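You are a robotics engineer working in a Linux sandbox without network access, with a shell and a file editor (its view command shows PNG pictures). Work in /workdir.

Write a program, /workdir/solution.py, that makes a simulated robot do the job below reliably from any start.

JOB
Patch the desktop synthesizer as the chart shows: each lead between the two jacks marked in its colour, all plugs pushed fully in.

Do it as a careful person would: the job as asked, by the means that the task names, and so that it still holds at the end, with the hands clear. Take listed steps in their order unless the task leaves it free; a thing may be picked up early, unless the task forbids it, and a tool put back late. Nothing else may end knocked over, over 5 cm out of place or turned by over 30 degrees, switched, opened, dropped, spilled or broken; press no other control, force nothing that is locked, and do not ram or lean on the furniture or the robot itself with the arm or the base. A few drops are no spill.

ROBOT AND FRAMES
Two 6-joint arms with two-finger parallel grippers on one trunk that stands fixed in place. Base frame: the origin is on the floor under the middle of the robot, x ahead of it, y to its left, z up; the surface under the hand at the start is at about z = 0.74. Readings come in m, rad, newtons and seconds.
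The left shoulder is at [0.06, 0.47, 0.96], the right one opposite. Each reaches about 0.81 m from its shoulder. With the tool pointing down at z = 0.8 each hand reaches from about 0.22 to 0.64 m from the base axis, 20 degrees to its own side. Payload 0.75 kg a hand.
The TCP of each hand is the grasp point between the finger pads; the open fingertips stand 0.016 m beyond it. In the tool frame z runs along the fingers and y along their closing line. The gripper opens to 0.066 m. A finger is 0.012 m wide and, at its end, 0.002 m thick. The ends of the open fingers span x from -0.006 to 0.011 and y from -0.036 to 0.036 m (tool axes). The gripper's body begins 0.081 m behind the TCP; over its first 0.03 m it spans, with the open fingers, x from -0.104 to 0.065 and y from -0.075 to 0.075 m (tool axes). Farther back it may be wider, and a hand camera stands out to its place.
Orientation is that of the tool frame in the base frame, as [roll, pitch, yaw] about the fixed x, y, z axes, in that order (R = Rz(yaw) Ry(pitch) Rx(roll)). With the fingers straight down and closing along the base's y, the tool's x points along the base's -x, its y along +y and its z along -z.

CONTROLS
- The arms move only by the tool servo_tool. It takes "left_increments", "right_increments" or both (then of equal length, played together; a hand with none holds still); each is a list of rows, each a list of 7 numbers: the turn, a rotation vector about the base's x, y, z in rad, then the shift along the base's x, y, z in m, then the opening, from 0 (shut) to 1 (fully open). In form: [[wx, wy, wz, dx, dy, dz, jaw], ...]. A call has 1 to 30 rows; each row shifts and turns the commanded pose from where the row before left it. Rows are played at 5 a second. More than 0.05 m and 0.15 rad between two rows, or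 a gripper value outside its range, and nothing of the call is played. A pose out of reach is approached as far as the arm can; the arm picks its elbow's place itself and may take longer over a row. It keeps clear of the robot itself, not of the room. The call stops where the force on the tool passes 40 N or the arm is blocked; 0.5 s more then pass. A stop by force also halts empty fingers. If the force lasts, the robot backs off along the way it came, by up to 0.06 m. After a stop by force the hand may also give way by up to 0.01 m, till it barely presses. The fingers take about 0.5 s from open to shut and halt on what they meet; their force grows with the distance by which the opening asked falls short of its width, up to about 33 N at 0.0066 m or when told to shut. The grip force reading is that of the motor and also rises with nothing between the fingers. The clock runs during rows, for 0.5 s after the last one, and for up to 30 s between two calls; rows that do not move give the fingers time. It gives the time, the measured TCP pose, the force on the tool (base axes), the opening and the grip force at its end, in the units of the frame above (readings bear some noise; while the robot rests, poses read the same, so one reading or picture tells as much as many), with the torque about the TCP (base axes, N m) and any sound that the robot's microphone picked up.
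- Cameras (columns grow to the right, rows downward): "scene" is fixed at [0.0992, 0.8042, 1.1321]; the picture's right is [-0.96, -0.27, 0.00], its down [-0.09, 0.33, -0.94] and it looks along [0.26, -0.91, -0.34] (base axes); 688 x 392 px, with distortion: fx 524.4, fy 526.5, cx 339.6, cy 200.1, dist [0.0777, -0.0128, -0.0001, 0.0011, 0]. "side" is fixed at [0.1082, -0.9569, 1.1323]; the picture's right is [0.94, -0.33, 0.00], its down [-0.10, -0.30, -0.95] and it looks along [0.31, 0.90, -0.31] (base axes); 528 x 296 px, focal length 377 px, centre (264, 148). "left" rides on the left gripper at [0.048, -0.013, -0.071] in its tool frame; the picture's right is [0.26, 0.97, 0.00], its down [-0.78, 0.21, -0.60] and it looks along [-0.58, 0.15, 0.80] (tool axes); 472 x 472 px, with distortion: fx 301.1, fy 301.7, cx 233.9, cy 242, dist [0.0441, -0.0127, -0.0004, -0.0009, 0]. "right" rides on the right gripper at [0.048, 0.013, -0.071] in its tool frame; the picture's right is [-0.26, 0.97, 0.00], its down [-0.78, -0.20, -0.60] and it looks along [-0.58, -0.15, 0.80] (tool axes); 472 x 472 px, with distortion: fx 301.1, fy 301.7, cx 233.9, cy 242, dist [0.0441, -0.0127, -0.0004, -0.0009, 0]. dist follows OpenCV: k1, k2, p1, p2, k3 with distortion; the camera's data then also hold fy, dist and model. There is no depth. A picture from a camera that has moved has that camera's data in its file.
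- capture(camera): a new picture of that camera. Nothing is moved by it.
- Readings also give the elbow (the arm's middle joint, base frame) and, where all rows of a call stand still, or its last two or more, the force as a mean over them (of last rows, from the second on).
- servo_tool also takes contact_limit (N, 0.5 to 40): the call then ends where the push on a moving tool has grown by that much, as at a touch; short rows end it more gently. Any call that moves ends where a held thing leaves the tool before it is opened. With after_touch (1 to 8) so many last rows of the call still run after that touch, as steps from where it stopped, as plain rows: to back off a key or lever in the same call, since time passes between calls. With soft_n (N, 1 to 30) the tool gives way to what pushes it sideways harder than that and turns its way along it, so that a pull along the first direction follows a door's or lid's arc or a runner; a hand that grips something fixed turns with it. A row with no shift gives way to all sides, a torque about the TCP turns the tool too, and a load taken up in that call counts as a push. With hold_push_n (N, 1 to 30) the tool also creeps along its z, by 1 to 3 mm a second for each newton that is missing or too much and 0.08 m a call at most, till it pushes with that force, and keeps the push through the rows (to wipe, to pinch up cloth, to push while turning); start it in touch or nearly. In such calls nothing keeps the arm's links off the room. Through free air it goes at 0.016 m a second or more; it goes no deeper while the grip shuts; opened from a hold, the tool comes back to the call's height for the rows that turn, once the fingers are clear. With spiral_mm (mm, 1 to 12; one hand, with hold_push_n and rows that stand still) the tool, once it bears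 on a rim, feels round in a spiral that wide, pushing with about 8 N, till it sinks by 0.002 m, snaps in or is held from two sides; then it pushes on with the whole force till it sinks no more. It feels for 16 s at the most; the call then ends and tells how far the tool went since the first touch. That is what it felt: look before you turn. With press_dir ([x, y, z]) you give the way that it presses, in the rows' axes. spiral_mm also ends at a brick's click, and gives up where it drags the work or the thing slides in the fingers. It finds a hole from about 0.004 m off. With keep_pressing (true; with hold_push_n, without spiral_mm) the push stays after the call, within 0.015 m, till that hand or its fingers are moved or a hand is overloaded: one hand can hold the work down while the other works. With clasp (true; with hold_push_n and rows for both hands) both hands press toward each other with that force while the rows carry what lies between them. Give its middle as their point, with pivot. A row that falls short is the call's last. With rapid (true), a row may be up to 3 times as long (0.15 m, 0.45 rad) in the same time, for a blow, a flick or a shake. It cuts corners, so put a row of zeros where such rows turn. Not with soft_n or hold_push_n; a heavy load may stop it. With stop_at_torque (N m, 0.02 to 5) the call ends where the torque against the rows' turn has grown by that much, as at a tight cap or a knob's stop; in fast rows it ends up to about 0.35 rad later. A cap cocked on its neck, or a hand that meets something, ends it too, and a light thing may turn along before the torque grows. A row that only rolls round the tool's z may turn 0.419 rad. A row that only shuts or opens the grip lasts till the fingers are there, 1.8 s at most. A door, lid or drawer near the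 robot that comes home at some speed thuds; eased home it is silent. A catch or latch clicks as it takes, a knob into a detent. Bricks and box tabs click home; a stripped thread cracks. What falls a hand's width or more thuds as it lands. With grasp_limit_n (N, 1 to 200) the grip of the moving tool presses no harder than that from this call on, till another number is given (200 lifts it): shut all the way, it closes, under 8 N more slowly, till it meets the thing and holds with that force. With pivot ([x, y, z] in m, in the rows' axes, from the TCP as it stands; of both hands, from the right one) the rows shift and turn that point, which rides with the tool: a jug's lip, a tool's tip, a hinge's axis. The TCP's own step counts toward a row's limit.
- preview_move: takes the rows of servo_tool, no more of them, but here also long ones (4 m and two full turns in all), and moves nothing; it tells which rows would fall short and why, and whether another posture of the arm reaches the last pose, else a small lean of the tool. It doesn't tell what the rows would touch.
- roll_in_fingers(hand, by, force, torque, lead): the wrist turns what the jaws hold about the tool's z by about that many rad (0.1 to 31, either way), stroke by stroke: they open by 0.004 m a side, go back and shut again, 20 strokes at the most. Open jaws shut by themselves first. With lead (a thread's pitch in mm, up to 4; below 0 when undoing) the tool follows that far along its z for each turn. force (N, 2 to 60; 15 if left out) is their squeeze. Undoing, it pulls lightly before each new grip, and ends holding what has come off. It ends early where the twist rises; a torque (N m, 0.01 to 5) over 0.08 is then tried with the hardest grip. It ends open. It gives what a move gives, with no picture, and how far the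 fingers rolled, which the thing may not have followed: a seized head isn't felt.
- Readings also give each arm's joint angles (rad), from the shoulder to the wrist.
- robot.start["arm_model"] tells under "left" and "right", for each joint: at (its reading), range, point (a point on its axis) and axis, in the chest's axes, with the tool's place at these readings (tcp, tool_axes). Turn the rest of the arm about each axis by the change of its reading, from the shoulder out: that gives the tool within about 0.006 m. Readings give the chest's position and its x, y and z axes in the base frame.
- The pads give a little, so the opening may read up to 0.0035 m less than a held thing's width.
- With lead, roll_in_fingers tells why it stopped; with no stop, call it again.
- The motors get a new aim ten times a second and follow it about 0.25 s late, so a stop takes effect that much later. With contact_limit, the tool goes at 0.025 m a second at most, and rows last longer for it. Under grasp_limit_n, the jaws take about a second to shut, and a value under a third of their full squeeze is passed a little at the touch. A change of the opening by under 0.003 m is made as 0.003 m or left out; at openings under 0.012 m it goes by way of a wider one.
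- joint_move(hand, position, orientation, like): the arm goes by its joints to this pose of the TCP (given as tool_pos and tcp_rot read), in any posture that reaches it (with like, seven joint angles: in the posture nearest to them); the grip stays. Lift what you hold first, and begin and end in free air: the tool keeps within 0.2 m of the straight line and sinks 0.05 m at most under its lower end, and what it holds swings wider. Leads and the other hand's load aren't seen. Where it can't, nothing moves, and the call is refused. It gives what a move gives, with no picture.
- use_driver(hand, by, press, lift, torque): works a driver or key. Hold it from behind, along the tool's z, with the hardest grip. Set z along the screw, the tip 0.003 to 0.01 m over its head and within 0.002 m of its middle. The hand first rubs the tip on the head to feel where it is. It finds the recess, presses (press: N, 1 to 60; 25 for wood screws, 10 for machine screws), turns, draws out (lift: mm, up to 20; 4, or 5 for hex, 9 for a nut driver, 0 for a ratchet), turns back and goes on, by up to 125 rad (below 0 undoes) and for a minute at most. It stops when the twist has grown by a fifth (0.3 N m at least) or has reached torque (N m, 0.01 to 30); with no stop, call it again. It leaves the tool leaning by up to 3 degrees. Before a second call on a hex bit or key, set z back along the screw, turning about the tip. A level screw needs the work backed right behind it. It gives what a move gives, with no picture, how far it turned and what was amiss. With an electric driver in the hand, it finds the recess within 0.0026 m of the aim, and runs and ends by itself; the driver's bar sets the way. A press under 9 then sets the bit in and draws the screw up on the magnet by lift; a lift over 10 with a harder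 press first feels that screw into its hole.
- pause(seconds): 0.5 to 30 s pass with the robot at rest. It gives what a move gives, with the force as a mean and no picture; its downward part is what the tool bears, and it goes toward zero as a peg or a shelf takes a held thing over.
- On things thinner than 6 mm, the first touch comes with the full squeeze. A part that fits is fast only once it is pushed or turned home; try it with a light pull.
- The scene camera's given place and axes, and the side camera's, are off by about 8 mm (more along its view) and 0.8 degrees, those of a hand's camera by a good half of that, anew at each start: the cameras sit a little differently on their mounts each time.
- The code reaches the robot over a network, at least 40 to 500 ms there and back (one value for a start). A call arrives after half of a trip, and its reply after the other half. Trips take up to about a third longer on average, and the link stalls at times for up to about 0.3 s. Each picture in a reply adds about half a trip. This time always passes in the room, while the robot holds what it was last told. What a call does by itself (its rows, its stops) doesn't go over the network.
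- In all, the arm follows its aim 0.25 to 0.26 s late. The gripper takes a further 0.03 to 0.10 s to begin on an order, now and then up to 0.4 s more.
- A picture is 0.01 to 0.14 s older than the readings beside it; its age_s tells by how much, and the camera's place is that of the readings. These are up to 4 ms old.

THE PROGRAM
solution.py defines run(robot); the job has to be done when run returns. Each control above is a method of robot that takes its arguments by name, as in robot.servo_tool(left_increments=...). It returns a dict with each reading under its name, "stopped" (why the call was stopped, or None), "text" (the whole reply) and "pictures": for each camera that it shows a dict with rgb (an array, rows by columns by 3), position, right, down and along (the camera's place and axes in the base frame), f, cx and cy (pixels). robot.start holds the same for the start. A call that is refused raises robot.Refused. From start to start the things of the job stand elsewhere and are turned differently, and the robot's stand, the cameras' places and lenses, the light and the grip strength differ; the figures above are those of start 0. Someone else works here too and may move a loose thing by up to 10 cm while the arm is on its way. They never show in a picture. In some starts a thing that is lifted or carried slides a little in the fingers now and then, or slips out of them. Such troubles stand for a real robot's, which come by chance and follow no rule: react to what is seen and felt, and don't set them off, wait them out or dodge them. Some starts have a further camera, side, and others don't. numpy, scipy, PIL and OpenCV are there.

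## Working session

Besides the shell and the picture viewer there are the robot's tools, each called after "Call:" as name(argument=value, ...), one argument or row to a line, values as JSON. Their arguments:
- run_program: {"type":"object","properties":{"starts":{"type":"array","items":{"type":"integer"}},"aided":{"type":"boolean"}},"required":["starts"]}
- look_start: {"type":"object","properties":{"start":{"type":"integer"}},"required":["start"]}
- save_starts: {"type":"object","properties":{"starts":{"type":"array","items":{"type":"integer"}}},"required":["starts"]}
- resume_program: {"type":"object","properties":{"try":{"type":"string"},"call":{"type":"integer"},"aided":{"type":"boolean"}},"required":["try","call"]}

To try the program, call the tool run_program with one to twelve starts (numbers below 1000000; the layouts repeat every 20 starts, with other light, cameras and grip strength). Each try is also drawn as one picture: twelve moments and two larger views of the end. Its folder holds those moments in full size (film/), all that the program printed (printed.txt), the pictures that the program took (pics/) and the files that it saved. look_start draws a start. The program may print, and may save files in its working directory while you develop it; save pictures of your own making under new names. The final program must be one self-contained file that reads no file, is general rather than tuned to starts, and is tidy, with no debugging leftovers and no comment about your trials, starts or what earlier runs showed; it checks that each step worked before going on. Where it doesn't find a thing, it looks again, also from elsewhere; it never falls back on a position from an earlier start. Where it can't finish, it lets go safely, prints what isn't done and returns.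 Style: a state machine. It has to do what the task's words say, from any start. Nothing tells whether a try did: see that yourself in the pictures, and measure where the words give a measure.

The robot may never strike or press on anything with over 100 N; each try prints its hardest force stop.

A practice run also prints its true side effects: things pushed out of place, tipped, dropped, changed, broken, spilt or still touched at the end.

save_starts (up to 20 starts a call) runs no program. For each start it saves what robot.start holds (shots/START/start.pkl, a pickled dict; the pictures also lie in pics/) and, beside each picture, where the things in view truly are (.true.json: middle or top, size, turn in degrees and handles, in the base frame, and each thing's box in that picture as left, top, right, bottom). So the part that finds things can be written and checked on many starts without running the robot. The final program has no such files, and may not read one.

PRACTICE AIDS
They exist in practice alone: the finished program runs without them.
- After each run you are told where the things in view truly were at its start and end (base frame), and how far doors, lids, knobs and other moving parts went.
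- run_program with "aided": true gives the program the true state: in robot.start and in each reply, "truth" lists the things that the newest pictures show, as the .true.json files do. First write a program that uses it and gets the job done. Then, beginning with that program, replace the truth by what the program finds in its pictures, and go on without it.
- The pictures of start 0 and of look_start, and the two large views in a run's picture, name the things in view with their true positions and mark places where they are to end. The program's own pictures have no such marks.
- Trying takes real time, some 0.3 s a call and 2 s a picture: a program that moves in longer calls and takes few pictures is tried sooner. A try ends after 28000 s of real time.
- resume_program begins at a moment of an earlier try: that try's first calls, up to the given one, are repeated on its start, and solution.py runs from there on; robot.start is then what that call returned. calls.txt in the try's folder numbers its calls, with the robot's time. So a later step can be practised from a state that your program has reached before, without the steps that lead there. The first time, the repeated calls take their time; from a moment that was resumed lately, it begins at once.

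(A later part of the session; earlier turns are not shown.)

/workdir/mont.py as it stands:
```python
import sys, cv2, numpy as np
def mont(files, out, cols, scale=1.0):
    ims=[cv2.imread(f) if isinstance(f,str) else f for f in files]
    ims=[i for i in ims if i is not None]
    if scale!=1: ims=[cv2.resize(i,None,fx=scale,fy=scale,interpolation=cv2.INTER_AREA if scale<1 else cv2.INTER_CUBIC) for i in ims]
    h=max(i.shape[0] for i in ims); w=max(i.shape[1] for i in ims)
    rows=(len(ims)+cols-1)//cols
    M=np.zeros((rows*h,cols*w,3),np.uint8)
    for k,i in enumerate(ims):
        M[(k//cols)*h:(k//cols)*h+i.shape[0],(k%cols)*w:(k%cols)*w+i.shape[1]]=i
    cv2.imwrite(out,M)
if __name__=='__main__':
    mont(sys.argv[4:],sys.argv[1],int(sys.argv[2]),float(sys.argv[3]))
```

```bash
cd /workdir && cat src/c_calib.py src/d_panel.py
```

```text
# --------------------------------------------------------------------------
# Calibration: where the panel is, and where hands and cameras truly are
# --------------------------------------------------------------------------

class Calibration:
    """A Kalman filter over the panel's place and each arm's errors.

    An arm has joint offsets, flex under gravity, a camera that sits a little
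    off its mount, and play, which is forgotten as the joints move.
    """

    OFFSET = np.radians([0.6, 0.8, 1.2, 2.0, 1.5, 1.5])
    FLEX_MEAN = np.radians([0.0, 0.05, 0.15, 0.0, 0.0, 0.0])
    FLEX = np.radians([0.01, 0.06, 0.25, 1.2, 1.2, 0.01])
    MOUNT = np.array([0.003] * 3 + [0.006] * 3)
    PLAY = np.radians([0.15, 0.15, 0.2, 0.45, 0.45, 0.45])

    def __init__(self, mounts):
        self.mounts = mounts
        arm_mean = np.concatenate([np.zeros(6), self.FLEX_MEAN, np.zeros(12)])
        arm_spread = np.concatenate([self.OFFSET, self.FLEX, self.MOUNT, self.PLAY])
        self.x = np.concatenate([[0.43, 0.0, PANEL_Z, 0.0], arm_mean, arm_mean])
        self.cov = np.diag(np.concatenate([[0.3, 0.3, 0.002, 0.3], arm_spread, arm_spread]) ** 2)
        self.joints = {}

    @staticmethod
    def _first(side):
        return 4 + 24 * SIDES.index(side)

    def _reduction(self, side, q):
        """Matrix from the state to (panel, joint errors, camera's mount) in one posture."""
        first = self._first(side)
        matrix = np.zeros((16, len(self.x)))
        matrix[:4, :4] = np.eye(4)
        matrix[4:10, first:first + 6] = matrix[4:10, first + 18:first + 24] = np.eye(6)
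        matrix[4:10, first + 6:first + 12] = np.diag(gravity_torques(side, q))
        matrix[10:, first + 12:first + 18] = np.eye(6)
        return matrix

    def moved(self, side, q):
        """Let the play of the joints that have moved become uncertain again."""
        change = np.abs(q - self.joints.get(side, q))
        keep = np.ones(len(self.x))
        play = slice(self._first(side) + 18, self._first(side) + 24)
        keep[play] = np.exp(-(change + 0.2 * change.max() + 0.003) / 0.25)
        self.x = self.x * keep
        self.cov = self.cov * np.outer(keep, keep)
        self.cov[play, play] += np.diag((1 - keep[play] ** 2) * self.PLAY ** 2)
        self.joints[side] = q

    @staticmethod
    def _shifted(side, q, errors, pos, rot):
        read_pos, read_rot = forward(side, q)
        true_pos, true_rot = forward(side, q + errors)
        change = true_rot @ read_rot.T
        return true_pos + change @ (pos - read_pos), change @ rot

    def true_pose(self, side, q, pos, rot):
        return self._shifted(side, q, (self._reduction(side, q) @ self.x)[4:10], pos, rot)

    def read_joints(self, side, pos, rot):
        """What the joints read when the tool truly has this pose; None out of reach."""
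        q = inverse(side, pos, rot)
        return None if q is None else q - (self._reduction(side, q) @ self.x)[4:10]

    def camera_in_tool(self, side, errors=None):
        if errors is None:
            errors = self.x[self._first(side) + 12:self._first(side) + 18]
        pos, rot = self.mounts[side]
        return pos + errors[:3], turn(errors[3:]) @ rot

    def _tool(self, picture, reduced):
        mount_pos, mount_rot = self.mounts[picture.side]
        rot = picture.read_rot @ mount_rot.T
        return self._shifted(picture.side, picture.joints, reduced[4:10], picture.read_pos - rot @ mount_pos, rot)

    def _camera(self, picture, reduced):
        pos, rot = self._tool(picture, reduced)
        mount_pos, mount_rot = self.camera_in_tool(picture.side, reduced[10:])
        return pos + rot @ mount_pos, rot @ mount_rot

    def place(self, picture):
        """Give a picture the best known poses of its camera and of its hand."""
        reduced = self._reduction(picture.side, picture.joints) @ self.x
        picture.pos, picture.rot = self._camera(picture, reduced)
        picture.tool_pos, picture.tool_rot = self._tool(picture, reduced)
        picture.mount = self.camera_in_tool(picture.side)
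        return picture

    def _update(self, picture, residuals, rounds=6):
        matrix = self._reduction(picture.side, picture.joints)
        prior, spread = matrix @ self.x, matrix @ self.cov @ matrix.T
        found, left = robust_fit(residuals, prior, spread, rounds=rounds)
        gain = self.cov @ matrix.T @ np.linalg.inv(spread)
        self.x = self.x + gain @ (found - prior)
        self.cov = self.cov - gain @ (spread - left) @ gain.T
        self.cov = (self.cov + self.cov.T) / 2
        self.place(picture)
        return residuals(found)

    def saw_jacks(self, picture, jacks, pixels):
        local = np.array([grid_place(jack) for jack in jacks])

        def residuals(reduced):
            places = reduced[:3] + local @ rot_z(reduced[3]).T
            return (picture.pixels(places, self._camera(picture, reduced)) - pixels).ravel() / 0.35

        return self._update(picture, residuals, rounds=10)

    def saw_fingers(self, picture, points, pixels, normals):
        def residuals(reduced):
            seen = picture.pixels(points, self.camera_in_tool(picture.side, reduced[10:]))
            return ((seen - pixels) * normals).sum(axis=1) / 0.8

        return self._update(picture, residuals, rounds=10)

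    @property
    def centre(self):
        return self.x[:3].copy()

    @property
    def yaw(self):
        return self.x[3]

    def from_panel(self, local):
        return self.x[:3] + np.asarray(local, float) @ rot_z(self.yaw).T

    def to_panel(self, points):
        return (np.asarray(points, float) - self.x[:3]) @ rot_z(self.yaw)

    def jack(self, jack):
        return self.from_panel(grid_place(jack))


# --------------------------------------------------------------------------
# Seeing the panel
# --------------------------------------------------------------------------

def ring_pattern(step):
    radius = np.linalg.norm(plane_grid(np.zeros(3), 0.0085, 0.0085, step), axis=2)
    ring = np.clip((RING_RADIUS - radius) / step + 0.5, 0, 1) * np.clip((radius - HOLE_RADIUS) / step + 0.5, 0, 1)
    return cv2.GaussianBlur(ring.astype(np.float32), (0, 0), 0.0005 / step)


def find_rings(picture, centre, half_x, half_y):
    """Places at the panel's height that look like a jack: a bright ring round a dark hole."""
    step = 0.001
    points = plane_grid(centre, half_x, half_y, step)
    flat, seen = picture.flattened(picture.grey, points)
    pattern = ring_pattern(step)
    border = len(pattern) // 2
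    match = np.pad(cv2.matchTemplate(flat, pattern, cv2.TM_CCOEFF_NORMED), border)
    match *= cv2.erode(seen.astype(np.uint8), np.ones((11, 11), np.uint8))
    peaks = np.argwhere((match > 0.72) & (match >= cv2.dilate(match, np.ones((9, 9), np.uint8))))
    found = []
    for i, j in peaks:
        patch = flat[i - border:i + border + 1, j - border:j + border + 1]
        bright, dark = np.median(patch[pattern > 0.8]), np.median(patch[pattern < 0.05])
        hole = flat[i - 1:i + 2, j - 1:j + 2].min()
        if bright > 1.4 * dark + 10 and hole < bright - 0.2 * (bright - dark):
            found.append(points[i, j])
    return np.reshape(found, (-1, 3))


def ring_centre(picture, guess):
    """Pixel of a ring's centre, from a circle through its outer edge; None if it isn't clear."""
    angles = np.linspace(0, 2 * np.pi, 36, endpoint=False)
    spokes = np.column_stack([np.cos(angles), np.sin(angles), np.zeros(len(angles))])
    radii = RING_RADIUS + np.linspace(-0.002, 0.002, 17)
    centre = np.array(guess, float)
    for _ in range(3):
        pixels = picture.pixels(centre + radii[None, :, None] * spokes[:, None, :])
        profiles = picture.sample(picture.grey, pixels)
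        index, drop = strongest(profiles[:, :-4] - profiles[:, 4:])
        reach = np.interp(index + 2, np.arange(len(radii)), radii)
        good = picture.inside(pixels).all(axis=1) & (drop > max(5.0, 0.3 * np.percentile(drop, 75)))
        if good.sum() < 18:
            return None
        design = np.column_stack([spokes[:, :2], np.ones(len(angles))])
        weights = good * 1.0
        for _ in range(6):
            fit = np.linalg.lstsq(np.vstack([design * weights[:, None], [0, 0, 1.5]]),
                                  np.append(reach * weights, 1.5 * RING_RADIUS), rcond=None)[0]
            miss = np.abs(design @ fit - reach)
            weights = good / (1 + (miss / 0.0003) ** 2)
        centre[:2] += fit[:2]
    if (good & (miss < 0.0004)).sum() < 20 or abs(fit[2] - RING_RADIUS) > 0.0007:
        return None
    return picture.pixels(centre)


def match_grid(picture, rings):
    """Which ring is which jack, with no knowledge of the panel's place; None if in doubt."""
    if len(rings) < 5:
        return None
    grid = np.array([grid_place(jack)[:2] for jack in JACKS])
    flat = rings[:, :2]
    results = {}
    for a, b in itertools.permutations(range(len(flat)), 2):
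        step = flat[b] - flat[a]
        if abs(np.linalg.norm(step) - 0.05) > 0.006 or step[1] < 0.035:
            continue
        axes = np.array([[step[1], -step[0]], step]) / 0.05
        for anchor in grid:
            places = flat[a] + (grid - anchor) @ axes
            for tolerance in (0.009, 0.006, 0.004):
                gaps = np.linalg.norm(places[:, None] - flat[None], axis=2)
                hit, ring = gaps.min(axis=1) < tolerance, gaps.argmin(axis=1)
                if hit.sum() < 4 or len(set(grid[hit, 0])) < 2:
                    break
                design = np.column_stack([grid, np.ones(len(grid))])
                places = design @ np.linalg.lstsq(design[hit], flat[ring[hit]], rcond=None)[0]
            else:
                pixels = picture.pixels(np.column_stack([places, np.full(len(places), rings[0, 2])]))
                missing = ~hit & picture.inside(pixels, 10) & ~behind_fingers(picture, pixels, 8)
                pairs = tuple((JACKS[k], ring[k]) for k in np.flatnonzero(hit))
                results[tuple(np.round(places.mean(axis=0) / 0.001))] = (hit.sum() - missing.sum(), pairs)
    ranked = sorted(results.items(), key=lambda item: -item[1][0])
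    if not ranked:
        return None
    place, (score, pairs) = ranked[0]
    rivals = [other for where, (other, _) in ranked if np.linalg.norm(np.subtract(where, place)) > 20]
    if score < 5 or (rivals and rivals[0] > score - 2):
        return None
    return [jack for jack, _ in pairs], rings[[ring for _, ring in pairs]]


def measure_rings(calibration, picture, jacks, places):
    """Correct the calibration with rings seen at these places; gives the jacks that fit."""
    measured = [(jack, ring_centre(picture, place)) for jack, place in zip(jacks, places)]
    measured = [(jack, pixel) for jack, pixel in measured if pixel is not None]
    if not measured:
        return []
    jacks, pixels = [jack for jack, _ in measured], np.array([pixel for _, pixel in measured])
    misses = np.abs(calibration.saw_jacks(picture, jacks, pixels)).reshape(-1, 2).max(axis=1)
    return [jack for jack, miss in zip(jacks, misses) if miss < 5]


def locate_panel(calibration, picture):
    """Find the panel anywhere in a picture and correct the calibration with it."""
    below = picture.on_level([picture.centre - [0, 60]], PANEL_Z)[0]
    matched = match_grid(picture, find_rings(picture, below, 0.25, 0.32))
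    return [] if matched is None else measure_rings(calibration, picture, *matched)


def track_panel(calibration, picture, jacks=JACKS):
    """Correct the calibration with those of the jacks that show near their expected places."""
    rings = find_rings(picture, calibration.centre, 0.08, 0.17)
    if len(rings) == 0 or len(jacks) == 0:
        return []
    expected = np.array([calibration.jack(jack) for jack in jacks])
    offsets = rings[None] - expected[:, None]
    near = offsets[np.linalg.norm(offsets, axis=2) < 0.017]
    if len(near) == 0:
        return []
    votes = (np.linalg.norm(near[:, None] - near[None], axis=2) < 0.006).sum(axis=1)
    shift = near[np.argmax(votes - 20 * np.linalg.norm(near, axis=1))]
    gaps = np.linalg.norm(offsets - shift, axis=2)
    hits = np.flatnonzero(gaps.min(axis=1) < 0.008)
    return measure_rings(calibration, picture, [jacks[k] for k in hits], rings[gaps.argmin(axis=1)[hits]])
```

```bash
cd /workdir && cat src/e_fingers.py src/f_plugs.py
```

```text
# --------------------------------------------------------------------------
# Seeing the fingers
# --------------------------------------------------------------------------

# A fingertip in tool axes: its two corners, its thickness, and how it widens toward the hand.
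TIP_FRONT, TIP_BACK, TIP_Z, TIP_THICKNESS = 0.0072, -0.0026, 0.016, 0.002
FRONT_SLOPE, OUTER_SLOPE, BACK_SLOPE, INNER_SLOPE = 0.217, 0.413, 0.346, 0.093


def finger_edges(opening, sign):
    """The three edges of a finger's outline as its hand's camera sees it: start, run, way inward."""
    inner = sign * opening / 2
    return [(np.array([TIP_FRONT, inner + sign * TIP_THICKNESS, TIP_Z]),
             0.02 * np.array([FRONT_SLOPE, sign * OUTER_SLOPE, -1.0]), np.array([-1.0, 0.0, 0.0])),
            (np.array([TIP_FRONT, inner, TIP_Z]),
             np.array([TIP_BACK - TIP_FRONT, 0.0, 0.0]), np.array([0.0, sign, -1.0])),
            (np.array([TIP_BACK, inner, TIP_Z]),
             0.035 * np.array([-BACK_SLOPE, sign * INNER_SLOPE, -1.0]), np.array([0.0, sign, 0.0]))]


def edge_pixels(picture, points, runs, inward, pose=None):
    """Pixels of points on an outline, and the outline's outward normals there."""
    pixels = picture.pixels(points, pose)
    along = unit(picture.pixels(points + 1e-4 * unit(runs), pose) - pixels + 1e-9)
    normals = np.column_stack([along[:, 1], -along[:, 0]])
    within = picture.pixels(points + 1e-4 * inward, pose) - pixels
    return pixels, normals * -np.sign((within * normals).sum(axis=1))[:, None]


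def find_edges(picture, image, pixels, normals, reach):
    """The steepest rise of an image along each normal: its pixel and its height."""
    offsets = np.arange(-reach - 1, reach + 1.01, 0.5)
    profiles = picture.sample(image, pixels[:, None] + offsets[None, :, None] * normals[:, None])
    index, height = strongest(profiles[:, 4:] - profiles[:, :-4])
    return pixels + (0.5 * index - reach)[:, None] * normals, height * picture.inside(pixels)


def behind_fingers(picture, pixels, margin):
    """Which pixels are covered by the fingers, or lie within a margin of them."""
    covered = np.zeros(np.shape(pixels)[:-1], bool)
    for sign in (-1, 1):
        starts, runs, inward = map(np.array, zip(*finger_edges(picture.opening, sign)))
        middles, normals = edge_pixels(picture, starts + runs / 2, runs, inward, picture.mount)
        covered |= (((pixels[..., None, :] - middles) * normals).sum(axis=-1) < margin).all(axis=-1)
    return covered


def measure_fingers(calibration, picture):
    """Correct the camera's mount with the dark fingers' outline against a lighter ground."""
    samples = [(start + share * run, run, inward) for sign in (-1, 1)
               for start, run, inward in finger_edges(picture.opening, sign)
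               for share in np.linspace(0.15, 0.85, 8)]
    points, runs, inward = map(np.array, zip(*samples))
    pixels, normals = edge_pixels(picture, points, runs, inward, picture.mount)
    smooth = cv2.GaussianBlur(picture.grey, (0, 0), 1.0)
    shifts = np.mgrid[-30:31, -30:31].reshape(2, -1).T
    for finger in np.split(np.arange(len(points)), 2):
        trial = pixels[finger] + shifts[:, None]
        outer, inner = (picture.sample(smooth, trial + way * normals[finger]) + 15 for way in (2, -2))
        pixels[finger] += shifts[np.clip(np.log(outer / inner), -0.1, 0.3).sum(axis=1).argmax()]
    pixels, heights = find_edges(picture, smooth, pixels, normals, 4)
    good = heights > 6
    if good.sum() < 30:
        return False
    return np.median(np.abs(calibration.saw_fingers(picture, points[good], pixels[good], normals[good]))) < 1


# --------------------------------------------------------------------------
# Seeing the plugs
# --------------------------------------------------------------------------

HUES = {"red": 3, "orange": 24, "yellow": 46, "green": 131, "blue": 218}
COLOURS = [*HUES, "white"]

# A plug along its axis, from the barrel's middle toward the pin.
BARREL_RADIUS, BARREL_HALF = 0.006, 0.0112
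PIN_RADIUS, PIN_TIP = 0.00175, 0.0257
SLEEVE_END, SLEEVE_RADII = -0.0223, (0.0042, 0.0028)
LYING_Z = MAT_Z + BARREL_RADIUS


def colour_share(picture, colour):
    """How much each pixel looks like a lead of this colour, from 0 to 1."""
    smooth = picture.smooth
    high, low = smooth.max(axis=2), smooth.min(axis=2)
    saturation = (high - low) / (high + 10)
    if colour == "white":
        return np.clip((low - 70) / 90, 0, 1) * np.clip((0.42 - saturation) / 0.12, 0, 1)
    hue = cv2.cvtColor(smooth, cv2.COLOR_RGB2HSV)[..., 0]
    off = np.abs((hue - HUES[colour] + 180) % 360 - 180)
    warm = HUES[colour] < 90
    match = np.clip(((13 if warm else 50) - off) / (5 if warm else 20), 0, 1)
    return match * np.clip((saturation - (0.38 if warm else 0.2)) / 0.25, 0, 1)


def plug_pattern(step):
    """Points round a lying plug, x toward its pin, weighted by whether they should have its colour."""
    grid = plane_grid(np.zeros(3), 0.024, 0.011, step).reshape(-1, 3)
    x, y = grid[:, 0], np.abs(grid[:, 1])
    barrel = (np.abs(x) < BARREL_HALF) & (y < BARREL_RADIUS)
    sleeve = (x <= -BARREL_HALF) & (y < 0.003)
    flank = ((y > BARREL_RADIUS + 0.001) & (x < BARREL_HALF)) | ((x < -0.014) & (y > 0.005))
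    front = (x > BARREL_HALF + 0.001) & (x < 0.02) & (y < BARREL_RADIUS)
    weights = sum(weight * part / part.sum() for weight, part in ((0.75, barrel), (0.25, sleeve), (-0.6, flank), (-0.4, front)))
    return grid[weights != 0], weights[weights != 0]


def find_lying_plugs(picture, colour, centre, half, z=LYING_Z):
    """Plugs of a colour that lie at a height near a place: (score, middle, axis), the clearest first."""
    step = 0.001
    points = plane_grid(np.array([centre[0], centre[1], z]), half, half, step)
    flat, seen = picture.flattened(colour_share(picture, colour), points)
    flat = flat * seen
    thick = cv2.distanceTransform((flat > 0.5).astype(np.uint8), cv2.DIST_L2, 3)
    count, labels, stats, middles = cv2.connectedComponentsWithStats((thick > 4).astype(np.uint8))
    pattern, weights = plug_pattern(0.0015)
    found = []
    for label in range(1, count):
        if stats[label, cv2.CC_STAT_AREA] > 500:
            continue
        best = (0.0, middles[label][::-1], 0.0)
        for angles, reach, stride in ((np.arange(0, 6.28, 0.2), 6, 3), (np.arange(-0.15, 0.16, 0.05), 2, 1)):
            shifts = best[1] + np.mgrid[-reach:reach + 1:stride, -reach:reach + 1:stride].reshape(2, -1).T
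            for angle in best[2] + angles:
                where = shifts[:, None] + (pattern @ rot_z(angle).T)[:, :2] / step
                scores = map_coordinates(flat, where.transpose(2, 0, 1), order=1) @ weights
                if scores.max() > best[0]:
                    best = (scores.max(), shifts[scores.argmax()], angle)
        if best[0] > 0.5:
            found.append((best[0], points[0, 0] + step * np.append(best[1], 0), heading(best[2])))
    return sorted(found, key=lambda plug: -plug[0])


def plug_outline(middle, axis, eye, thinning=0.0):
    """Points on the outline of a plug's coloured part, the outline's runs and its ways inward."""
    height = (eye - middle) @ axis
    toward = eye - middle - height * axis
    distance = np.linalg.norm(toward)
    toward = toward / distance
    side = np.cross(axis, toward)
    samples = []
    for sign in (-1, 1):
        levels = [(s, BARREL_RADIUS) for s in np.linspace(-0.009, 0.009, 10)]
        levels += [(s, np.interp(s, (SLEEVE_END, -BARREL_HALF), SLEEVE_RADII[::-1])) for s in np.linspace(-0.021, -0.014, 5)]
        for s, radius in levels:
            sine = min(radius / distance, 0.9)
            spoke = sign * np.sqrt(1 - sine ** 2) * side + sine * toward
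            samples.append((middle + s * axis + (radius - thinning) * spoke, axis, -spoke))
        facing = 1 if height < BARREL_HALF else -1
        for angle in np.linspace(0.55, 1.15, 4):
            spoke = sign * np.cos(angle) * side + facing * np.sin(angle) * toward
            samples.append((middle + BARREL_HALF * axis + BARREL_RADIUS * spoke, np.cross(axis, spoke), -axis))
    return map(np.array, zip(*samples))


def plug_edges(picture, share, pixels, normals, reach):
    """Along each normal, the sharpest change where the plug's colour ends: its pixel, and if it is clear."""
    offsets = np.arange(-reach - 3, reach + 3.01, 0.5)
    line = pixels[:, None] + offsets[None, :, None] * normals[:, None]
    colours, shares = picture.sample(picture.smooth, line), picture.sample(share, line)
    change = np.linalg.norm(colours[:, 7:-5] - colours[:, 5:-7], axis=2)
    fading = np.clip(shares[:, :-12] - shares[:, 12:], 0, 1)
    peaks = (change[:, 1:-1] >= change[:, :-2]) & (change[:, 1:-1] >= change[:, 2:])
    worth = peaks * (np.sqrt(change) * fading)[:, 1:-1]
    rows, best = np.arange(len(pixels)), worth.argmax(axis=1) + 1
    index = best + peak_offset(*(change[rows, best + k] for k in (-1, 0, 1)))
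    clear = (worth.max(axis=1) > 1.0) & (change[rows, best] > 6) & picture.inside(pixels)
    return pixels + (0.5 * index - reach)[:, None] * normals, clear


def fit_plug(pictures, colour, middle, axis, spread):
    """Fit a plug's outline to pictures; spread is the covariance of its middle and of its axis.

    Gives the middle, the axis and the share of the outline that was seen where it should be.
    """
    shares = [colour_share(picture, colour) for picture in pictures]

    def pose(x):
        return middle + x[:3], unit(axis + x[3:6])

    def outline(x, k):
        return plug_outline(*pose(x), pictures[k].pos, x[6 + k])

    # Shade makes the plug look a little thinner, by an amount of its own in each picture.
    x = prior = np.concatenate([np.zeros(6), np.full(len(pictures), 0.0003)])
    spread = block_diag(spread, 0.0004 ** 2 * np.eye(len(pictures)))
    for reach in (10, 5, 3):
        edges = []
        for k, picture in enumerate(pictures):
            pixels, normals = edge_pixels(picture, *outline(x, k))
            found, clear = plug_edges(picture, shares[k], pixels, normals, reach)
            free = ~behind_fingers(picture, pixels, 2)
            edges.append((found, normals, free & clear))

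        def residuals(trial):
            return np.concatenate([((pictures[k].pixels(next(outline(trial, k))) - found) * normals).sum(axis=1)[good]
                                   for k, (found, normals, good) in enumerate(edges)]) / (0.2 * reach)

        x, left = robust_fit(residuals, prior, spread, start=x, rounds=3)
    return *pose(x), (np.abs(residuals(x)) < 2).sum()
```

```bash
cd /workdir && cat src/m_hand.py dev.py exp.py mk.sh lib.py
```

```text
# --------------------------------------------------------------------------
# Moving a hand
# --------------------------------------------------------------------------

FULL_OPENING = 0.066


class Hand:
    """One arm, moved in true poses: the calibration and the joints' friction are allowed for."""

    # How far each joint trails its command while it moves, in rad.
    TRAIL = np.array([0.0033, 0.0135, 0.008, 0.003, 0.0025, 0.003])

    LOW = np.array([-2.0, -1.2, 0.55, -2.7, 0.22, -2.9])
    HIGH = np.array([2.0, 1.15, 2.8, 2.7, 2.1, 2.9])

    def __init__(self, robot, side, calibration, readings):
        self.robot, self.side, self.calibration, self.readings = robot, side, calibration, readings
        self.trail = np.zeros(6)
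        self.jaw = FULL_OPENING

    def reading(self, name):
        return np.array(self.readings[f"{self.side}_{name}"], float)

    @property
    def opening(self):
        return float(self.reading("opening"))

    def read_pose(self):
        return self.reading("tool_pos"), Rotation.from_euler("xyz", self.reading("tcp_rot")).as_matrix()

    @property
    def joints(self):
        """The joint angles; worked out from the pose, which is read more finely, where the two agree."""
        coarse = np.delete(self.reading("joint angles"), 2)
        fine = inverse(self.side, *self.read_pose())
        return fine if fine is not None and np.abs(fine - coarse).max() < 0.02 else coarse

    def pose(self):
        return self.calibration.true_pose(self.side, self.joints, *self.read_pose())

    def look(self):
        raw = self.robot.capture(camera=self.side)["pictures"][self.side]
        self.calibration.moved(self.side, self.joints)
        return self.calibration.place(Picture(raw, self.side, self.joints, self.opening))

    def play(self, steps, **options):
        """Play rows of (turn, shift) at the present jaw setting; gives the last reply."""
        rows = [[float(value) for value in step] + [self.jaw / FULL_OPENING] for step in steps]
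        for first in range(0, len(rows), 30):
            reply = self.robot.servo_tool(**{f"{self.side}_increments": rows[first:first + 30]}, **options)
            self.readings.update(reply)
            self.calibration.moved(self.side, self.joints)
            if reply["stopped"]:
                self.trail = np.zeros(6)
                break
        return reply

    def aim_for(self, pose):
        q = self.calibration.read_joints(self.side, *pose)
        if q is None:
            raise Trouble(f"the {self.side} hand can't reach {np.round(pose[0], 3)}")
        return q

    def steps_through(self, aims):
        """Rows that take the joints through these readings, leading each by its friction."""
        turning = self.joints
        command = forward(self.side, turning + self.trail)
        steps = []
        for aim in aims:
            going = (np.abs(aim - turning) > 0.001) | ((aim - turning) * self.trail > 0)
            self.trail = np.where(going, np.sign(aim - turning) * self.TRAIL, self.trail)
            turning = np.where(going, aim, turning)
            before, command = command, forward(self.side, aim + self.trail)
            step = np.concatenate([turn_between(before[1], command[1]), command[0] - before[0]])
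            parts = int(max(np.linalg.norm(step[:3]) / 0.145, np.linalg.norm(step[3:]) / 0.048)) + 1
            steps += [step / parts] * parts
        return steps

    def move(self, *waypoints, pace=0.025, **options):
        """Go through true poses along straight lines; pace is the distance per row."""
        poses, here = [], self.pose()
        for waypoint in waypoints:
            poses += between(here, waypoint, pace)
            here = waypoint
        return self.play(self.steps_through([self.aim_for(pose) for pose in poses]) + [np.zeros(6)], **options)

    def settle(self, pose):
        """Come down onto a pose with every joint under way, so that friction acts alike each time."""
        aim = self.aim_for(pose)
        above = self.aim_for((pose[0] + 0.008 * UP, pose[1])) - aim
        above = np.where(above < -0.002, -1, 1) * np.maximum(np.abs(above), 0.009)
        return self.play(self.steps_through([aim + share * above for share in (1, 1, 0.6, 0.3, 0)]) + [np.zeros(6)])

    def set_jaw(self, width, **options):
        self.jaw = width
        return self.play([np.zeros(6)] * 2, **options)

    def pose_to_see(self, target, rot, distance, row=130):
        """Tool pose that has a point in the middle of a row of the camera's picture."""
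        mount_pos, mount_rot = self.calibration.camera_in_tool(self.side)
        sight = mount_rot @ unit([0.0, (row - 240) / 300, 1.0])
        return target - rot @ (mount_pos + distance * sight), rot

    def reaches(self, pose):
        """Whether the arm takes a pose well away from its limits and from a stretched wrist."""
        q = self.calibration.read_joints(self.side, *pose)
        return q is not None and bool(np.all((q > self.LOW) & (q < self.HIGH)))

    def view_of(self, target, azimuth, lean, distance, row=130):
        """The reachable pose nearest to the wished one from which the camera sees a point."""
        outward = np.arctan2(*(target - shoulder(self.side))[1::-1])
        changes = itertools.product(np.arange(0, 1.1, 0.1), np.arange(0, 1.1, 0.25))
        for more, share in sorted(changes, key=lambda change: change[0] + 0.3 * change[1]):
            pose = self.pose_to_see(target, leaning(azimuth + share * wrap(outward - azimuth), lean + more), distance, row)
            if self.reaches(pose):
                return pose
        raise Trouble(f"the {self.side} hand can't get a view of {np.round(target, 2)}")


def azimuth_of(rot):
    return np.arctan2(-rot[0, 1], rot[1, 1])


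def between(start, end, pace):
    """Poses from start to end: the place moves straight, azimuth and lean change evenly."""
    swing = wrap(azimuth_of(end[1]) - azimuth_of(start[1]))
    first, last = (rot_z(-azimuth_of(rot)) @ rot for _, rot in (start, end))
    tilt = turn_between(first, last)
    count = int(max(np.linalg.norm(end[0] - start[0]) / pace, np.hypot(swing, np.linalg.norm(tilt)) / (4.5 * pace))) + 1
    return [(start[0] + share * (end[0] - start[0]),
             rot_z(azimuth_of(start[1]) + share * swing) @ turn(share * tilt) @ first)
            for share in np.arange(1, count + 1) / count]


class Trouble(Exception):
    """A step could not be done."""


import pickle as _pk, traceback as _tb, time as _time
np.set_printoptions(precision=4, suppress=True, linewidth=200)
_OUT=open('out.txt','w'); _CALLS=[]; _PICS=[]; _T=[0]
def note(*a):
    print(f'[{len(_CALLS)} p{len(_PICS)-1} t{_T[0]}]',*a,file=_OUT,flush=True)
class Spy:
    def __init__(s,r): s.r=r; s.start=r.start; s.Refused=r.Refused
    def __getattr__(s,n):
        def f(**k):
            rep=getattr(s.r,n)(**k); _T[0]=rep.get('time',_T[0])
            _CALLS.append((n,k,{a:b for a,b in rep.items() if a!='pictures'})); s.last=rep
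            if n=='capture': s.raw=rep['pictures'][k['camera']]; s.truth=rep.get('truth')
            if rep.get('stopped'): note('STOP',rep['stopped'])
            return rep
        return f
_look=Hand.look
def _spied(self):
    p=_look(self); c=self.calibration
    _PICS.append(dict(raw=self.robot.raw,side=self.side,joints=p.joints,opening=p.opening,x=c.x.copy(),cov=c.cov.astype(np.float32),call=len(_CALLS),truth=self.robot.truth,tag=_TAG[0])); return p
_TAG=['']
Hand.look=_spied
def dump(robot,**more):
    _pk.dump(dict(start=robot.start,calls=_CALLS,pics=_PICS,**more),open('log.pkl','wb'))
def setup(robot):
    readings=dict(robot.start); m={}
    for side in SIDES:
        p=Picture(readings['pictures'][side]); R=Rotation.from_euler('xyz',readings[side+'_tcp_rot']).as_matrix(); m[side]=(R.T@(p.pos-readings[side+'_tool_pos']),R.T@p.rot)
    cal=Calibration(m)
    return cal,{s:Hand(robot,s,cal,readings) for s in SIDES}
def run(robot):
    robot=Spy(robot)
    try:
        readings={}
        L=_pk.load(open('/workdir/runs/013_start2/log.pkl','rb'))
        for n,k,r in L['calls']: 
            if n=='servo_tool': readings.update(r)
        cal=Calibration(L['mounts']); cal.x=L['pics'][-1]['x']; cal.cov=L['pics'][-1]['cov'].astype(float)
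        h,o=[Hand(robot,s,cal,readings) for s in SIDES]; h.jaw=0
        ml=np.array([6.1,-.4,11.1])/1000; al=unit([.845,0,.535])
        def look(h,tag): _TAG[0]=tag; return h.look()
        J=(1,1); jack=cal.jack(J)
        def measure(tag):
            nonlocal ml,al,jack
            P=[look(h,tag),look(o,tag)]; n=[len(track_panel(cal,p)) for p in P]; P=[cal.place(p) for p in P]; jack=cal.jack(J)
            tp,tr=P[0].tool_pos,P[0].tool_rot
            m,a,q=fit_plug(P,'red',tp+tr@ml,tr@al,np.diag(np.array([.002,.002,.002,.1,.1,.1])**2))
            ml,al=tr.T@(m-tp),tr.T@a; tip=(m+PIN_TIP*a-jack)*1000
            note(tag,n,q,'ml',(ml*1000).round(1),al.round(3),'a',a.round(3),'tip',tip.round(1),[(t['centre'],t['tilt']) for t in robot.truth if t['name']=='red patch plug'][-1]); return tip
        def tipnow():
            p,Rr=h.pose(); return (p+Rr@(ml+PIN_TIP*al)-jack)*1000
        def step(*d):
            h.play([np.r_[0,0,0,np.array(d)/1000]]+[np.zeros(6)]); note('   ',d,tipnow().round(1),h.reading('ft_force'),[l for l in robot.last['text'].split('\n') if not l.startswith(('left','right','chest','time'))])
        measure('a')
        for k in range(5): step(-2,0,0)
        measure('b')
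        for k in range(6): step(-1.5,.7,-4)
        t=measure('c')
        if t[2]>-12:
            for k in range(4): step(-1.5,.7,-4)
            t=measure('d')
    except Exception: note(_tb.format_exc()); print(_tb.format_exc())
    dump(robot,mounts=cal.mounts)
cat src/[a-y]_*.py dev.py exp.py > solution.py
import glob,pickle
for _f in sorted(glob.glob('/workdir/src/[a-y]_*.py')): exec(compile(open(_f).read(),_f,'exec'))
np.set_printoptions(precision=4, suppress=True, linewidth=170)
from mont import mont
def rpy(r): return Rotation.from_euler('xyz', r).as_matrix()
def q6(r,side): return np.delete(np.array(r[side+'_joint angles']),2)
def mounts_of(st):
    m={}
    for side in SIDES:
        p=Picture(st['pictures'][side]); R=rpy(st[side+'_tcp_rot']); m[side]=(R.T@(p.pos-st[side+'_tool_pos']),R.T@p.rot)
    return m
def pic_of(cal,raw,r,side):
    p=Picture(raw,side,q6(r,side),r[side+'_opening']); cal.moved(side,p.joints); return cal.place(p)
def load(run):
    return pickle.load(open(glob.glob(f'/workdir/runs/{run}*/log.pkl')[0] if not run.endswith('/') else f'/workdir/runs/{run}log.pkl','rb'))
def replay(L,i):
    d=L['pics'][i]; cal=Calibration(mounts_of(L['start']) if 'mounts' not in L else L['mounts']); cal.x=d['x'].copy(); cal.cov=d['cov'].astype(float)
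    return cal,cal.place(Picture(d['raw'],d['side'],d['joints'],d['opening']))
```

```bash
cd /workdir && cat exp_obs.py; cat t24.py; cat show.py pair.py zoom.py mont.py; ls runs runs/014_start2; cat runs/014_start2/out.txt | cut -c1-260; cat runs/013_start2/out.txt | cut -c1-200 | tail -60
```

```text
PICK=np.radians(40)
def run(robot):
    robot=Spy(robot)
    try:
        readings=dict(robot.start)
        L=_pk.load(open('/workdir/runs/007_start2/log.pkl','rb'))
        for n,k,r in L['calls']: 
            if n=='servo_tool': readings.update(r)
        class R0: start=L['start']
        cal,H=setup(R0); h=H['left']; h.robot=robot; h.readings=readings; o=H['right']; o.robot=robot; o.readings=readings
        cal.x,cal.cov,h.trail,ml,al=_pk.load(open('/workdir/runs/007_start2/state.pkl','rb')); h.jaw=0
        def go(h,pose,**k):
            r=h.move(pose,**k); p,R=h.pose(); tip=p+R@(ml+PIN_TIP*al)-cal.jack((0,1))
            note('tip',(tip*1000).round(1),'rot',np.degrees(turn_between(pose[1],R)).round(1),'F',h.reading('ft_force'),'q',h.joints,[l for l in r['text'].split('\n') if 'sound' in l or 'click' in l])
        def look(h,tag): _TAG[0]=tag; return h.look()
        az=-0.5; R=leaning(az,np.pi/2-PICK); jack=cal.jack((0,1))
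        def over(z): return jack+[0,0,z]-R@(ml+PIN_TIP*al),R
        R=leaning(-0.1,np.pi/2-PICK); J=(1,1); jack=cal.jack(J)
        h.move(over(.06)); h.move(over(.02))
        o.move(o.view_of(cal.from_panel([0,-0.08,0]),0.5,0.3,0.28,150)); note(track_panel(cal,look(o,'cal')))
        o.move(o.view_of(cal.from_panel([-0.115,-0.28,-0.036]),0,-0.3,0.2,150)); note(measure_fingers(cal,look(o,'cal')))
        o.move((np.array([0.35,-0.25,0.98]),leaning(0.8,0.3)),o.view_of(jack+[0,0,.015],1.2,0.65,0.22,130)); note(track_panel(cal,look(o,'cal')),o.joints)
        ml=ml-0.000*al
        def measure(tag):
            nonlocal ml,al,jack
            P=[look(h,tag),look(o,tag)]; n=[len(track_panel(cal,p)) for p in P]; P=[cal.place(p) for p in P]; jack=cal.jack(J)
            tp,tr=P[0].tool_pos,P[0].tool_rot
            m,a,q=fit_plug(P,'red',tp+tr@ml,tr@al,np.diag(np.array([.002,.002,.002,.1,.1,.1])**2))
            ml,al=tr.T@(m-tp),tr.T@a; tip=(m+PIN_TIP*a-jack)@rot_z(-0.1)*1000
            note(tag,n,q,'ml',(ml*1000).round(1),al.round(3),'a',a.round(3),'tip',tip.round(1),'F',h.reading('ft_force')); return tip
        for off in ((2.5,0),(0,2),(-1.5,0),(0,0)):
            d=rot_z(-0.1)@np.r_[off,0]/1000
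            for k in range(4):
                pos,_=over(.003); h.settle((pos+d,R)); tip=measure('hover')
                if np.linalg.norm(tip[:2]-off)<.6: break
            h.play([np.r_[0,0,0,0,0,-.002]]*4+[np.zeros(6)]); tip=measure('down')
            if off!=(0,0): p,_=h.pose(); h.move((p+[0,0,.012],R),pace=.005)
    except Exception: note(_tb.format_exc()); print(_tb.format_exc())
    dump(robot,mounts=cal.mounts)
from lib import *
S=np.array([[0,y*s,z,r] for s in(-1,1) for y,z,r in((.035,.005,.012),(.045,-.045,.02),(.045,-.096,.035))]+[[-.075,0,-.105,.04],[.048,0,-.085,.025],[0,0,-.15,.04],[0,0,-.2,.04]])
def sph(side,q):
    p,R=forward(side,q); o,_=links(side,q)
    return np.vstack([np.c_[p+S[:,:3]@R.T,S[:,3]],[np.r_[o[3]+(o[2]-o[3])*t,.035] for t in(.2,.4,.6,.8,1)]])
L=load('012'); r=[r for n,k,r in L['calls'] if n=='servo_tool'][24]
A,B=sph('left',q6(r,'left')),sph('right',q6(r,'right'))
d=np.linalg.norm(A[:,None,:3]-B[None,:,:3],axis=2)-A[:,None,3]-B[None,:,3]
print((d*1000).round(0)[:10,:10],r['left_tool_pos'],r['right_tool_pos'],r['right_tcp_rot'])
from lib import *
import sys
L=load(sys.argv[1]); I=[int(a) for a in sys.argv[4:]]
ims=[]
for i in I:
    im=np.ascontiguousarray(L['pics'][i]['raw']['rgb'][:,:,::-1]).astype(np.uint8); cv2.putText(im,f"{i} {L['pics'][i]['tag']}",(5,im.shape[0]-8),0,.7,(255,0,255),2); ims.append(im)
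mont(ims,'v/a.png',int(sys.argv[2]),float(sys.argv[3]))
from lib import *
import sys
L=load(sys.argv[1]); A=[];B=[]
for i in map(int,sys.argv[2:]):
    A.append(cv2.resize(L['pics'][i]['raw']['rgb'][90:260,160:320,::-1],None,fx=2.1,fy=2.1,interpolation=cv2.INTER_CUBIC))
    B.append(cv2.resize(L['pics'][i+1]['raw']['rgb'][90:175,200:280,::-1],None,fx=4.2,fy=4.2,interpolation=cv2.INTER_CUBIC))
mont([np.clip(i*1.5,0,255).astype(np.uint8) for i in A+B],'v/a.png',len(A))
from lib import *
import sys
L=load(sys.argv[1]); I=[int(a) for a in sys.argv[4:]] or range(len(L['pics']))
ims=[]
for i in I:
    im=np.ascontiguousarray(L['pics'][i]['raw']['rgb'][30:260,150:330,::-1]).astype(np.uint8); cv2.putText(im,f"{i}",(5,im.shape[0]-8),0,.6,(255,0,255),2); ims.append(im)
mont(ims,'v/a.png',int(sys.argv[2]),float(sys.argv[3]))
import sys, cv2, numpy as np
def mont(files, out, cols, scale=1.0):
    ims=[cv2.imread(f) if isinstance(f,str) else f for f in files]
    ims=[i for i in ims if i is not None]
    if scale!=1: ims=[cv2.resize(i,None,fx=scale,fy=scale,interpolation=cv2.INTER_AREA if scale<1 else cv2.INTER_CUBIC) for i in ims]
    h=max(i.shape[0] for i in ims); w=max(i.shape[1] for i in ims)
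    rows=(len(ims)+cols-1)//cols
    M=np.zeros((rows*h,cols*w,3),np.uint8)
    for k,i in enumerate(ims):
        M[(k//cols)*h:(k//cols)*h+i.shape[0],(k%cols)*w:(k%cols)*w+i.shape[1]]=i
    cv2.imwrite(out,M)
if __name__=='__main__':
    mont(sys.argv[4:],sys.argv[1],int(sys.argv[2]),float(sys.argv[3]))
runs:
002_start1
003_start1
003_start12
003_start7
004_start1
005_start0
005_start11
005_start13
005_start15
005_start2
005_start4
006_start11
006_start13
006_start15
006_start2
006_start4
006_start8
007_start2
008_start2
009_start2
010_start2
011_start2
012_start2
013_start2
014_start2

runs/014_start2:
calls.txt
film
film.png
log.pkl
out.txt
pics
printed.txt
solution.py
[2 p1 t0] a [3, 5] 46 ml [ 6.1 -0.4 11.1] [0.844 0.004 0.537] a [-0.08  -0.006 -0.997] tip [-0.1 -0.1 -7.7] ([0.456, 0.04, 0.807], 4)
[3 p1 t145.7]     (-2, 0, 0) [ 0.9 -0.1 -7.7] [-3.5  3.  22.1] []
[4 p1 t146.9]     (-2, 0, 0) [ 0.8  0.  -8. ] [ 0.3  0.2 22. ] []
[5 p1 t148.2]     (-2, 0, 0) [ 0.8  0.1 -8. ] [ 4.8 -3.2 18.4] []
[6 p1 t149.5]     (-2, 0, 0) [ 0.8 -0.  -8.1] [ 7.9 -6.5 16. ] []
[7 p1 t150.7]     (-2, 0, 0) [ 0.5  0.2 -8.1] [ 9.3 -7.8 14.6] []
[9 p3 t150.7] b [4, 5] 43 ml [ 5.9 -0.5 10.9] [ 0.837 -0.009  0.547] a [-0.069 -0.044 -0.997] tip [-0.3 -0.2 -7.9] ([0.456, 0.041, 0.807], 4)
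[10 p3 t153.2]     (-1.5, 0.7, -4) [ 0.2  0.2 -7.7] [ 6.8 -4.2 18. ] []
[11 p3 t154.4]     (-1.5, 0.7, -4) [ 0.3  0.2 -7.9] [ 6.8 -2.8 21.1] []
[12 p3 t155.7]     (-1.5, 0.7, -4) [ 0.2 -0.2 -8.4] [ 4.9 -1.2 23.1] []
[13 p3 t157.0]     (-1.5, 0.7, -4) [ 0.3 -0.2 -8.9] [ 7.2 -2.6 24.2] []
[14 p3 t158.2]     (-1.5, 0.7, -4) [ 0.3 -0.5 -9.7] [ 4.4  0.  27. ] []
[15 p3 t159.5]     (-1.5, 0.7, -4) [  0.3  -0.6 -10.1] [ 4.4 -0.6 29.4] []
[17 p5 t159.5] c [4, 5] 45 ml [ 5.6 -0.4 11.4] [0.816 0.002 0.578] a [-0.002 -0.056 -0.998] tip [  1.1  -0.3 -10. ] ([0.455, 0.041, 0.805], 4)
[18 p5 t162.0]     (-1.5, 0.7, -4) [  0.5  -0.2 -15.2] [ 6.7 -1.3 29.1] ['heard: snap']
[19 p5 t163.2]     (-1.5, 0.7, -4) [  0.5  -0.3 -15.4] [ 4.7 -0.1 32.9] []
[20 p5 t164.5]     (-1.5, 0.7, -4) [  0.8  -0.3 -15.5] [ 3.2  1.3 33.6] []
[21 p5 t165.7]     (-1.5, 0.7, -4) [  0.9  -0.6 -16.1] [ 5.7  0.3 36.3] []
[23 p7 t165.7] d [2, 4] 37 ml [ 3.5 -0.4  9.9] [0.808 0.012 0.589] a [ 0.03  -0.054 -0.998] tip [  0.4  -0.3 -13.2] ([0.454, 0.041, 0.801], 4)
[4 p0 t45.8] [(1, 2), (2, 2), (3, 1), (3, 2), (4, 1), (4, 2), (5, 1), (5, 2), (3, 0)]
[6 p1 t48.9] True
[8 p2 t53.6] [(1, 1), (1, 2), (2, 1), (2, 2), (3, 0)] [ 0.6539  0.2465  1.8656  0.8888  0.569  -1.3434]
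[9 p2 t53.6] every row is in reach
[10 p2 t53.6] every row is in reach
[11 p2 t53.6] every row is in reach
[12 p2 t53.6] every row is in reach
[13 p2 t53.6] every row is in reach
[16 p4 t58.1] hover [2, 7] 42 ml [ 5.7 -0.4 11.3] [ 0.793 -0.006  0.609] a [-0.032  0.004 -0.999] tip [6.1 4.9 6.2] F [-4.8  7.1  3.7]
[19 p6 t61.4] hover [3, 6] 45 ml [ 5.7 -0.5 11.6] [ 0.796 -0.012  0.605] a [-0.046 -0.011 -0.999] tip [ 1.4 -1.   3.5] F [-4.3  5.8  2.2]
[22 p8 t64.8] hover [3, 6] 45 ml [ 5.6 -0.4 11.6] [ 0.796 -0.011  0.606] a [-0.053 -0.005 -0.999] tip [1.9 0.  2.7] F [-4.4  7.8  2.8]
[23 p8 t67.2]     [ 2.7  0.5 -0.2] [-3.3  5.2  2.3] []
[24 p8 t68.5]     [ 3.1  0.  -0.6] [-5.6  6.9  5.9] []
[25 p8 t69.8]     [ 4.3 -0.8 -0.6] [-4.3  5.6  7.1] []
[26 p8 t71.0]     [ 4.8 -1.5 -0.9] [-2.2  1.4  7.1] []
[28 p10 t71.0] down [3, 6] 43 ml [ 5.7 -0.5 11.2] [ 0.793 -0.007  0.609] a [-0.034 -0.011 -0.999] tip [ 3.7 -1.5 -0.1] F [-2.2  1.4  7.1]
[32 p12 t75.5] hover [3, 7] 45 ml [ 5.6 -0.4 12.1] [ 0.789 -0.01   0.615] a [-0.031 -0.009 -0.999] tip [-1.8 -0.6 13.4] F [-4.3  6.9  2.8]
[35 p14 t78.8] hover [3, 6] 44 ml [ 5.6 -0.4 11.4] [ 0.803 -0.012  0.596] a [-0.058 -0.004 -0.998] tip [-3.6  0.8  3.1] F [-4.1  7.1  2.2]
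[38 p16 t82.1] hover [3, 6] 45 ml [ 5.7 -0.5 11.5] [ 0.794 -0.009  0.608] a [-0.041 -0.006 -0.999] tip [-1.1 -0.4  2.4] F [-4.2  5.1  2.4]
[39 p16 t84.6]     [ 0.2 -0.5  0.5] [-0.9  3.5  2.2] []
[40 p16 t85.8]     [ 0.6 -0.9 -1.4] [-2.2  2.   3.2] []
[41 p16 t87.2]     [ 1.3 -1.2 -1.6] [-1.1  2.   6.7] []
[42 p16 t88.4]     [ 1.5 -1.2 -1.8] [-0.9 -1.6  6.6] []
[44 p18 t88.4] down [3, 5] 44 ml [ 5.8 -0.4 11.4] [ 0.8   -0.005  0.601] a [-0.034 -0.01  -0.999] tip [ 0.1 -1.1 -1.1] F [-0.9 -1.6  6.6]
[48 p20 t92.8] hover [3, 7] 48 ml [ 5.6 -0.4 11.8] [ 0.785 -0.012  0.619] a [-0.025 -0.018 -1.   ] tip [-2.  -0.9 14.1] F [-2.2  2.3  2.8]
[51 p22 t96.1] hover [3, 6] 43 ml [ 5.5 -0.5 11.6] [ 0.792 -0.006  0.611] a [-0.047  0.003 -0.999] tip [-2.3  2.8  1. ] F [-4.3  6.3  2.7]
[54 p24 t99.4] hover [3, 6] 44 ml [ 5.5 -0.4 11.5] [ 0.795 -0.015  0.607] a [-0.044 -0.013 -0.999] tip [-1.3  0.9  2.4] F [-5.2  7.1  2.8]
[57 p26 t102.7] hover [3, 6] 44 ml [ 5.6 -0.4 11.4] [ 0.791 -0.013  0.611] a [-0.046 -0.004 -0.999] tip [-0.8  1.   2.5] F [-4.2  5.4  2.7]
[58 p26 t105.1]     [-0.1  1.2 -0.4] [-4.4  5.5  1.8] []
[59 p26 t106.5]     [ 0.5  0.1 -2.1] [-3.9  6.1  4.4] []
[60 p26 t107.7]     [ 0.9 -0.3 -2.5] [-5.4  6.   6. ] []
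[61 p26 t108.9]     [ 1.7 -0.3 -2.7] [-3.3  2.   7.4] []
[63 p28 t108.9] down [3, 5] 44 ml [ 5.7 -0.4 11.1] [ 0.812 -0.001  0.584] a [-0.069  0.007 -0.998] tip [-0.4 -0.1 -2.1] F [-3.3  2.   7.4]
[67 p30 t113.4] hover [2, 7] 43 ml [ 5.6 -0.4 11.8] [ 0.802 -0.007  0.597] a [-0.05  -0.002 -0.999] tip [ 0.2  2.4 11.8] F [-4.   7.1  1.5]
[70 p32 t116.7] hover [3, 6] 45 ml [ 5.6 -0.4 11.4] [ 0.804 -0.009  0.595] a [-0.061 -0.003 -0.998] tip [-1.6 -0.9  3. ] F [-3.9  7.8  2.7]
[73 p34 t120.1] hover [3, 6] 45 ml [ 5.7 -0.4 11.5] [ 0.802 -0.009  0.597] a [-0.055 -0.006 -0.998] tip [ 0.6 -0.4  3.2] F [-2.8  5.4  2.1]
[76 p36 t123.4] hover [3, 6] 47 ml [ 5.6 -0.4 11.4] [ 0.81  -0.011  0.586] a [-0.077  0.002 -0.997] tip [-1.9  0.3  2.3] F [-3.9  5.4  2.4]
[77 p36 t125.8]     [-0.9  0.3 -0.3] [-4.3  5.   2.2] []
[78 p36 t127.1]     [ 0.6  0.2 -2.8] [-5.2  6.1  3.6] []
[79 p36 t128.3]     [ 0.6 -0.1 -4.2] [-8.6 11.1  6.8] []
[80 p36 t129.6]     [ 1.  -0.5 -5.2] [-8.3  9.7  9.1] []
[81 p36 t130.8]     [ 1.5 -0.7 -5.6] [-8.7 11.4 11.3] []
[82 p36 t132.1]     [ 1.8 -0.6 -8.2] [-6.4  6.8  9. ] []
[83 p36 t133.3]     [ 2.1 -0.6 -8.4] [-5.2  5.1 11.6] []
[84 p36 t134.6]     [ 2.2 -0.7 -8.5] [-7.3  5.9 14. ] []
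[85 p36 t135.8]     [ 2.5 -0.8 -8.5] [-6.2  5.6 15.1] []
[86 p36 t137.1]     [ 2.7 -0.9 -8.6] [-4.5  4.7 17.2] []
[87 p36 t138.3]     [ 2.8 -0.9 -8.7] [-4.9  5.6 19.4] []
[88 p36 t139.6]     [ 3.2 -1.  -8.8] [-6.6  5.3 20.7] []
[89 p36 t140.8]     [ 3.3 -1.  -9. ] [-4.7  5.6 20.9] []
[90 p36 t142.1]     [ 3.4 -1.1 -9.2] [-3.2  4.6 21.8] []
[92 p38 t142.1] down [3, 5] 47 ml [ 6.1 -0.4 11.1] [0.845 0.004 0.535] a [-0.083 -0.005 -0.997] tip [-0.2 -0.2 -7.7] F [-3.2  4.6 21.8]
```

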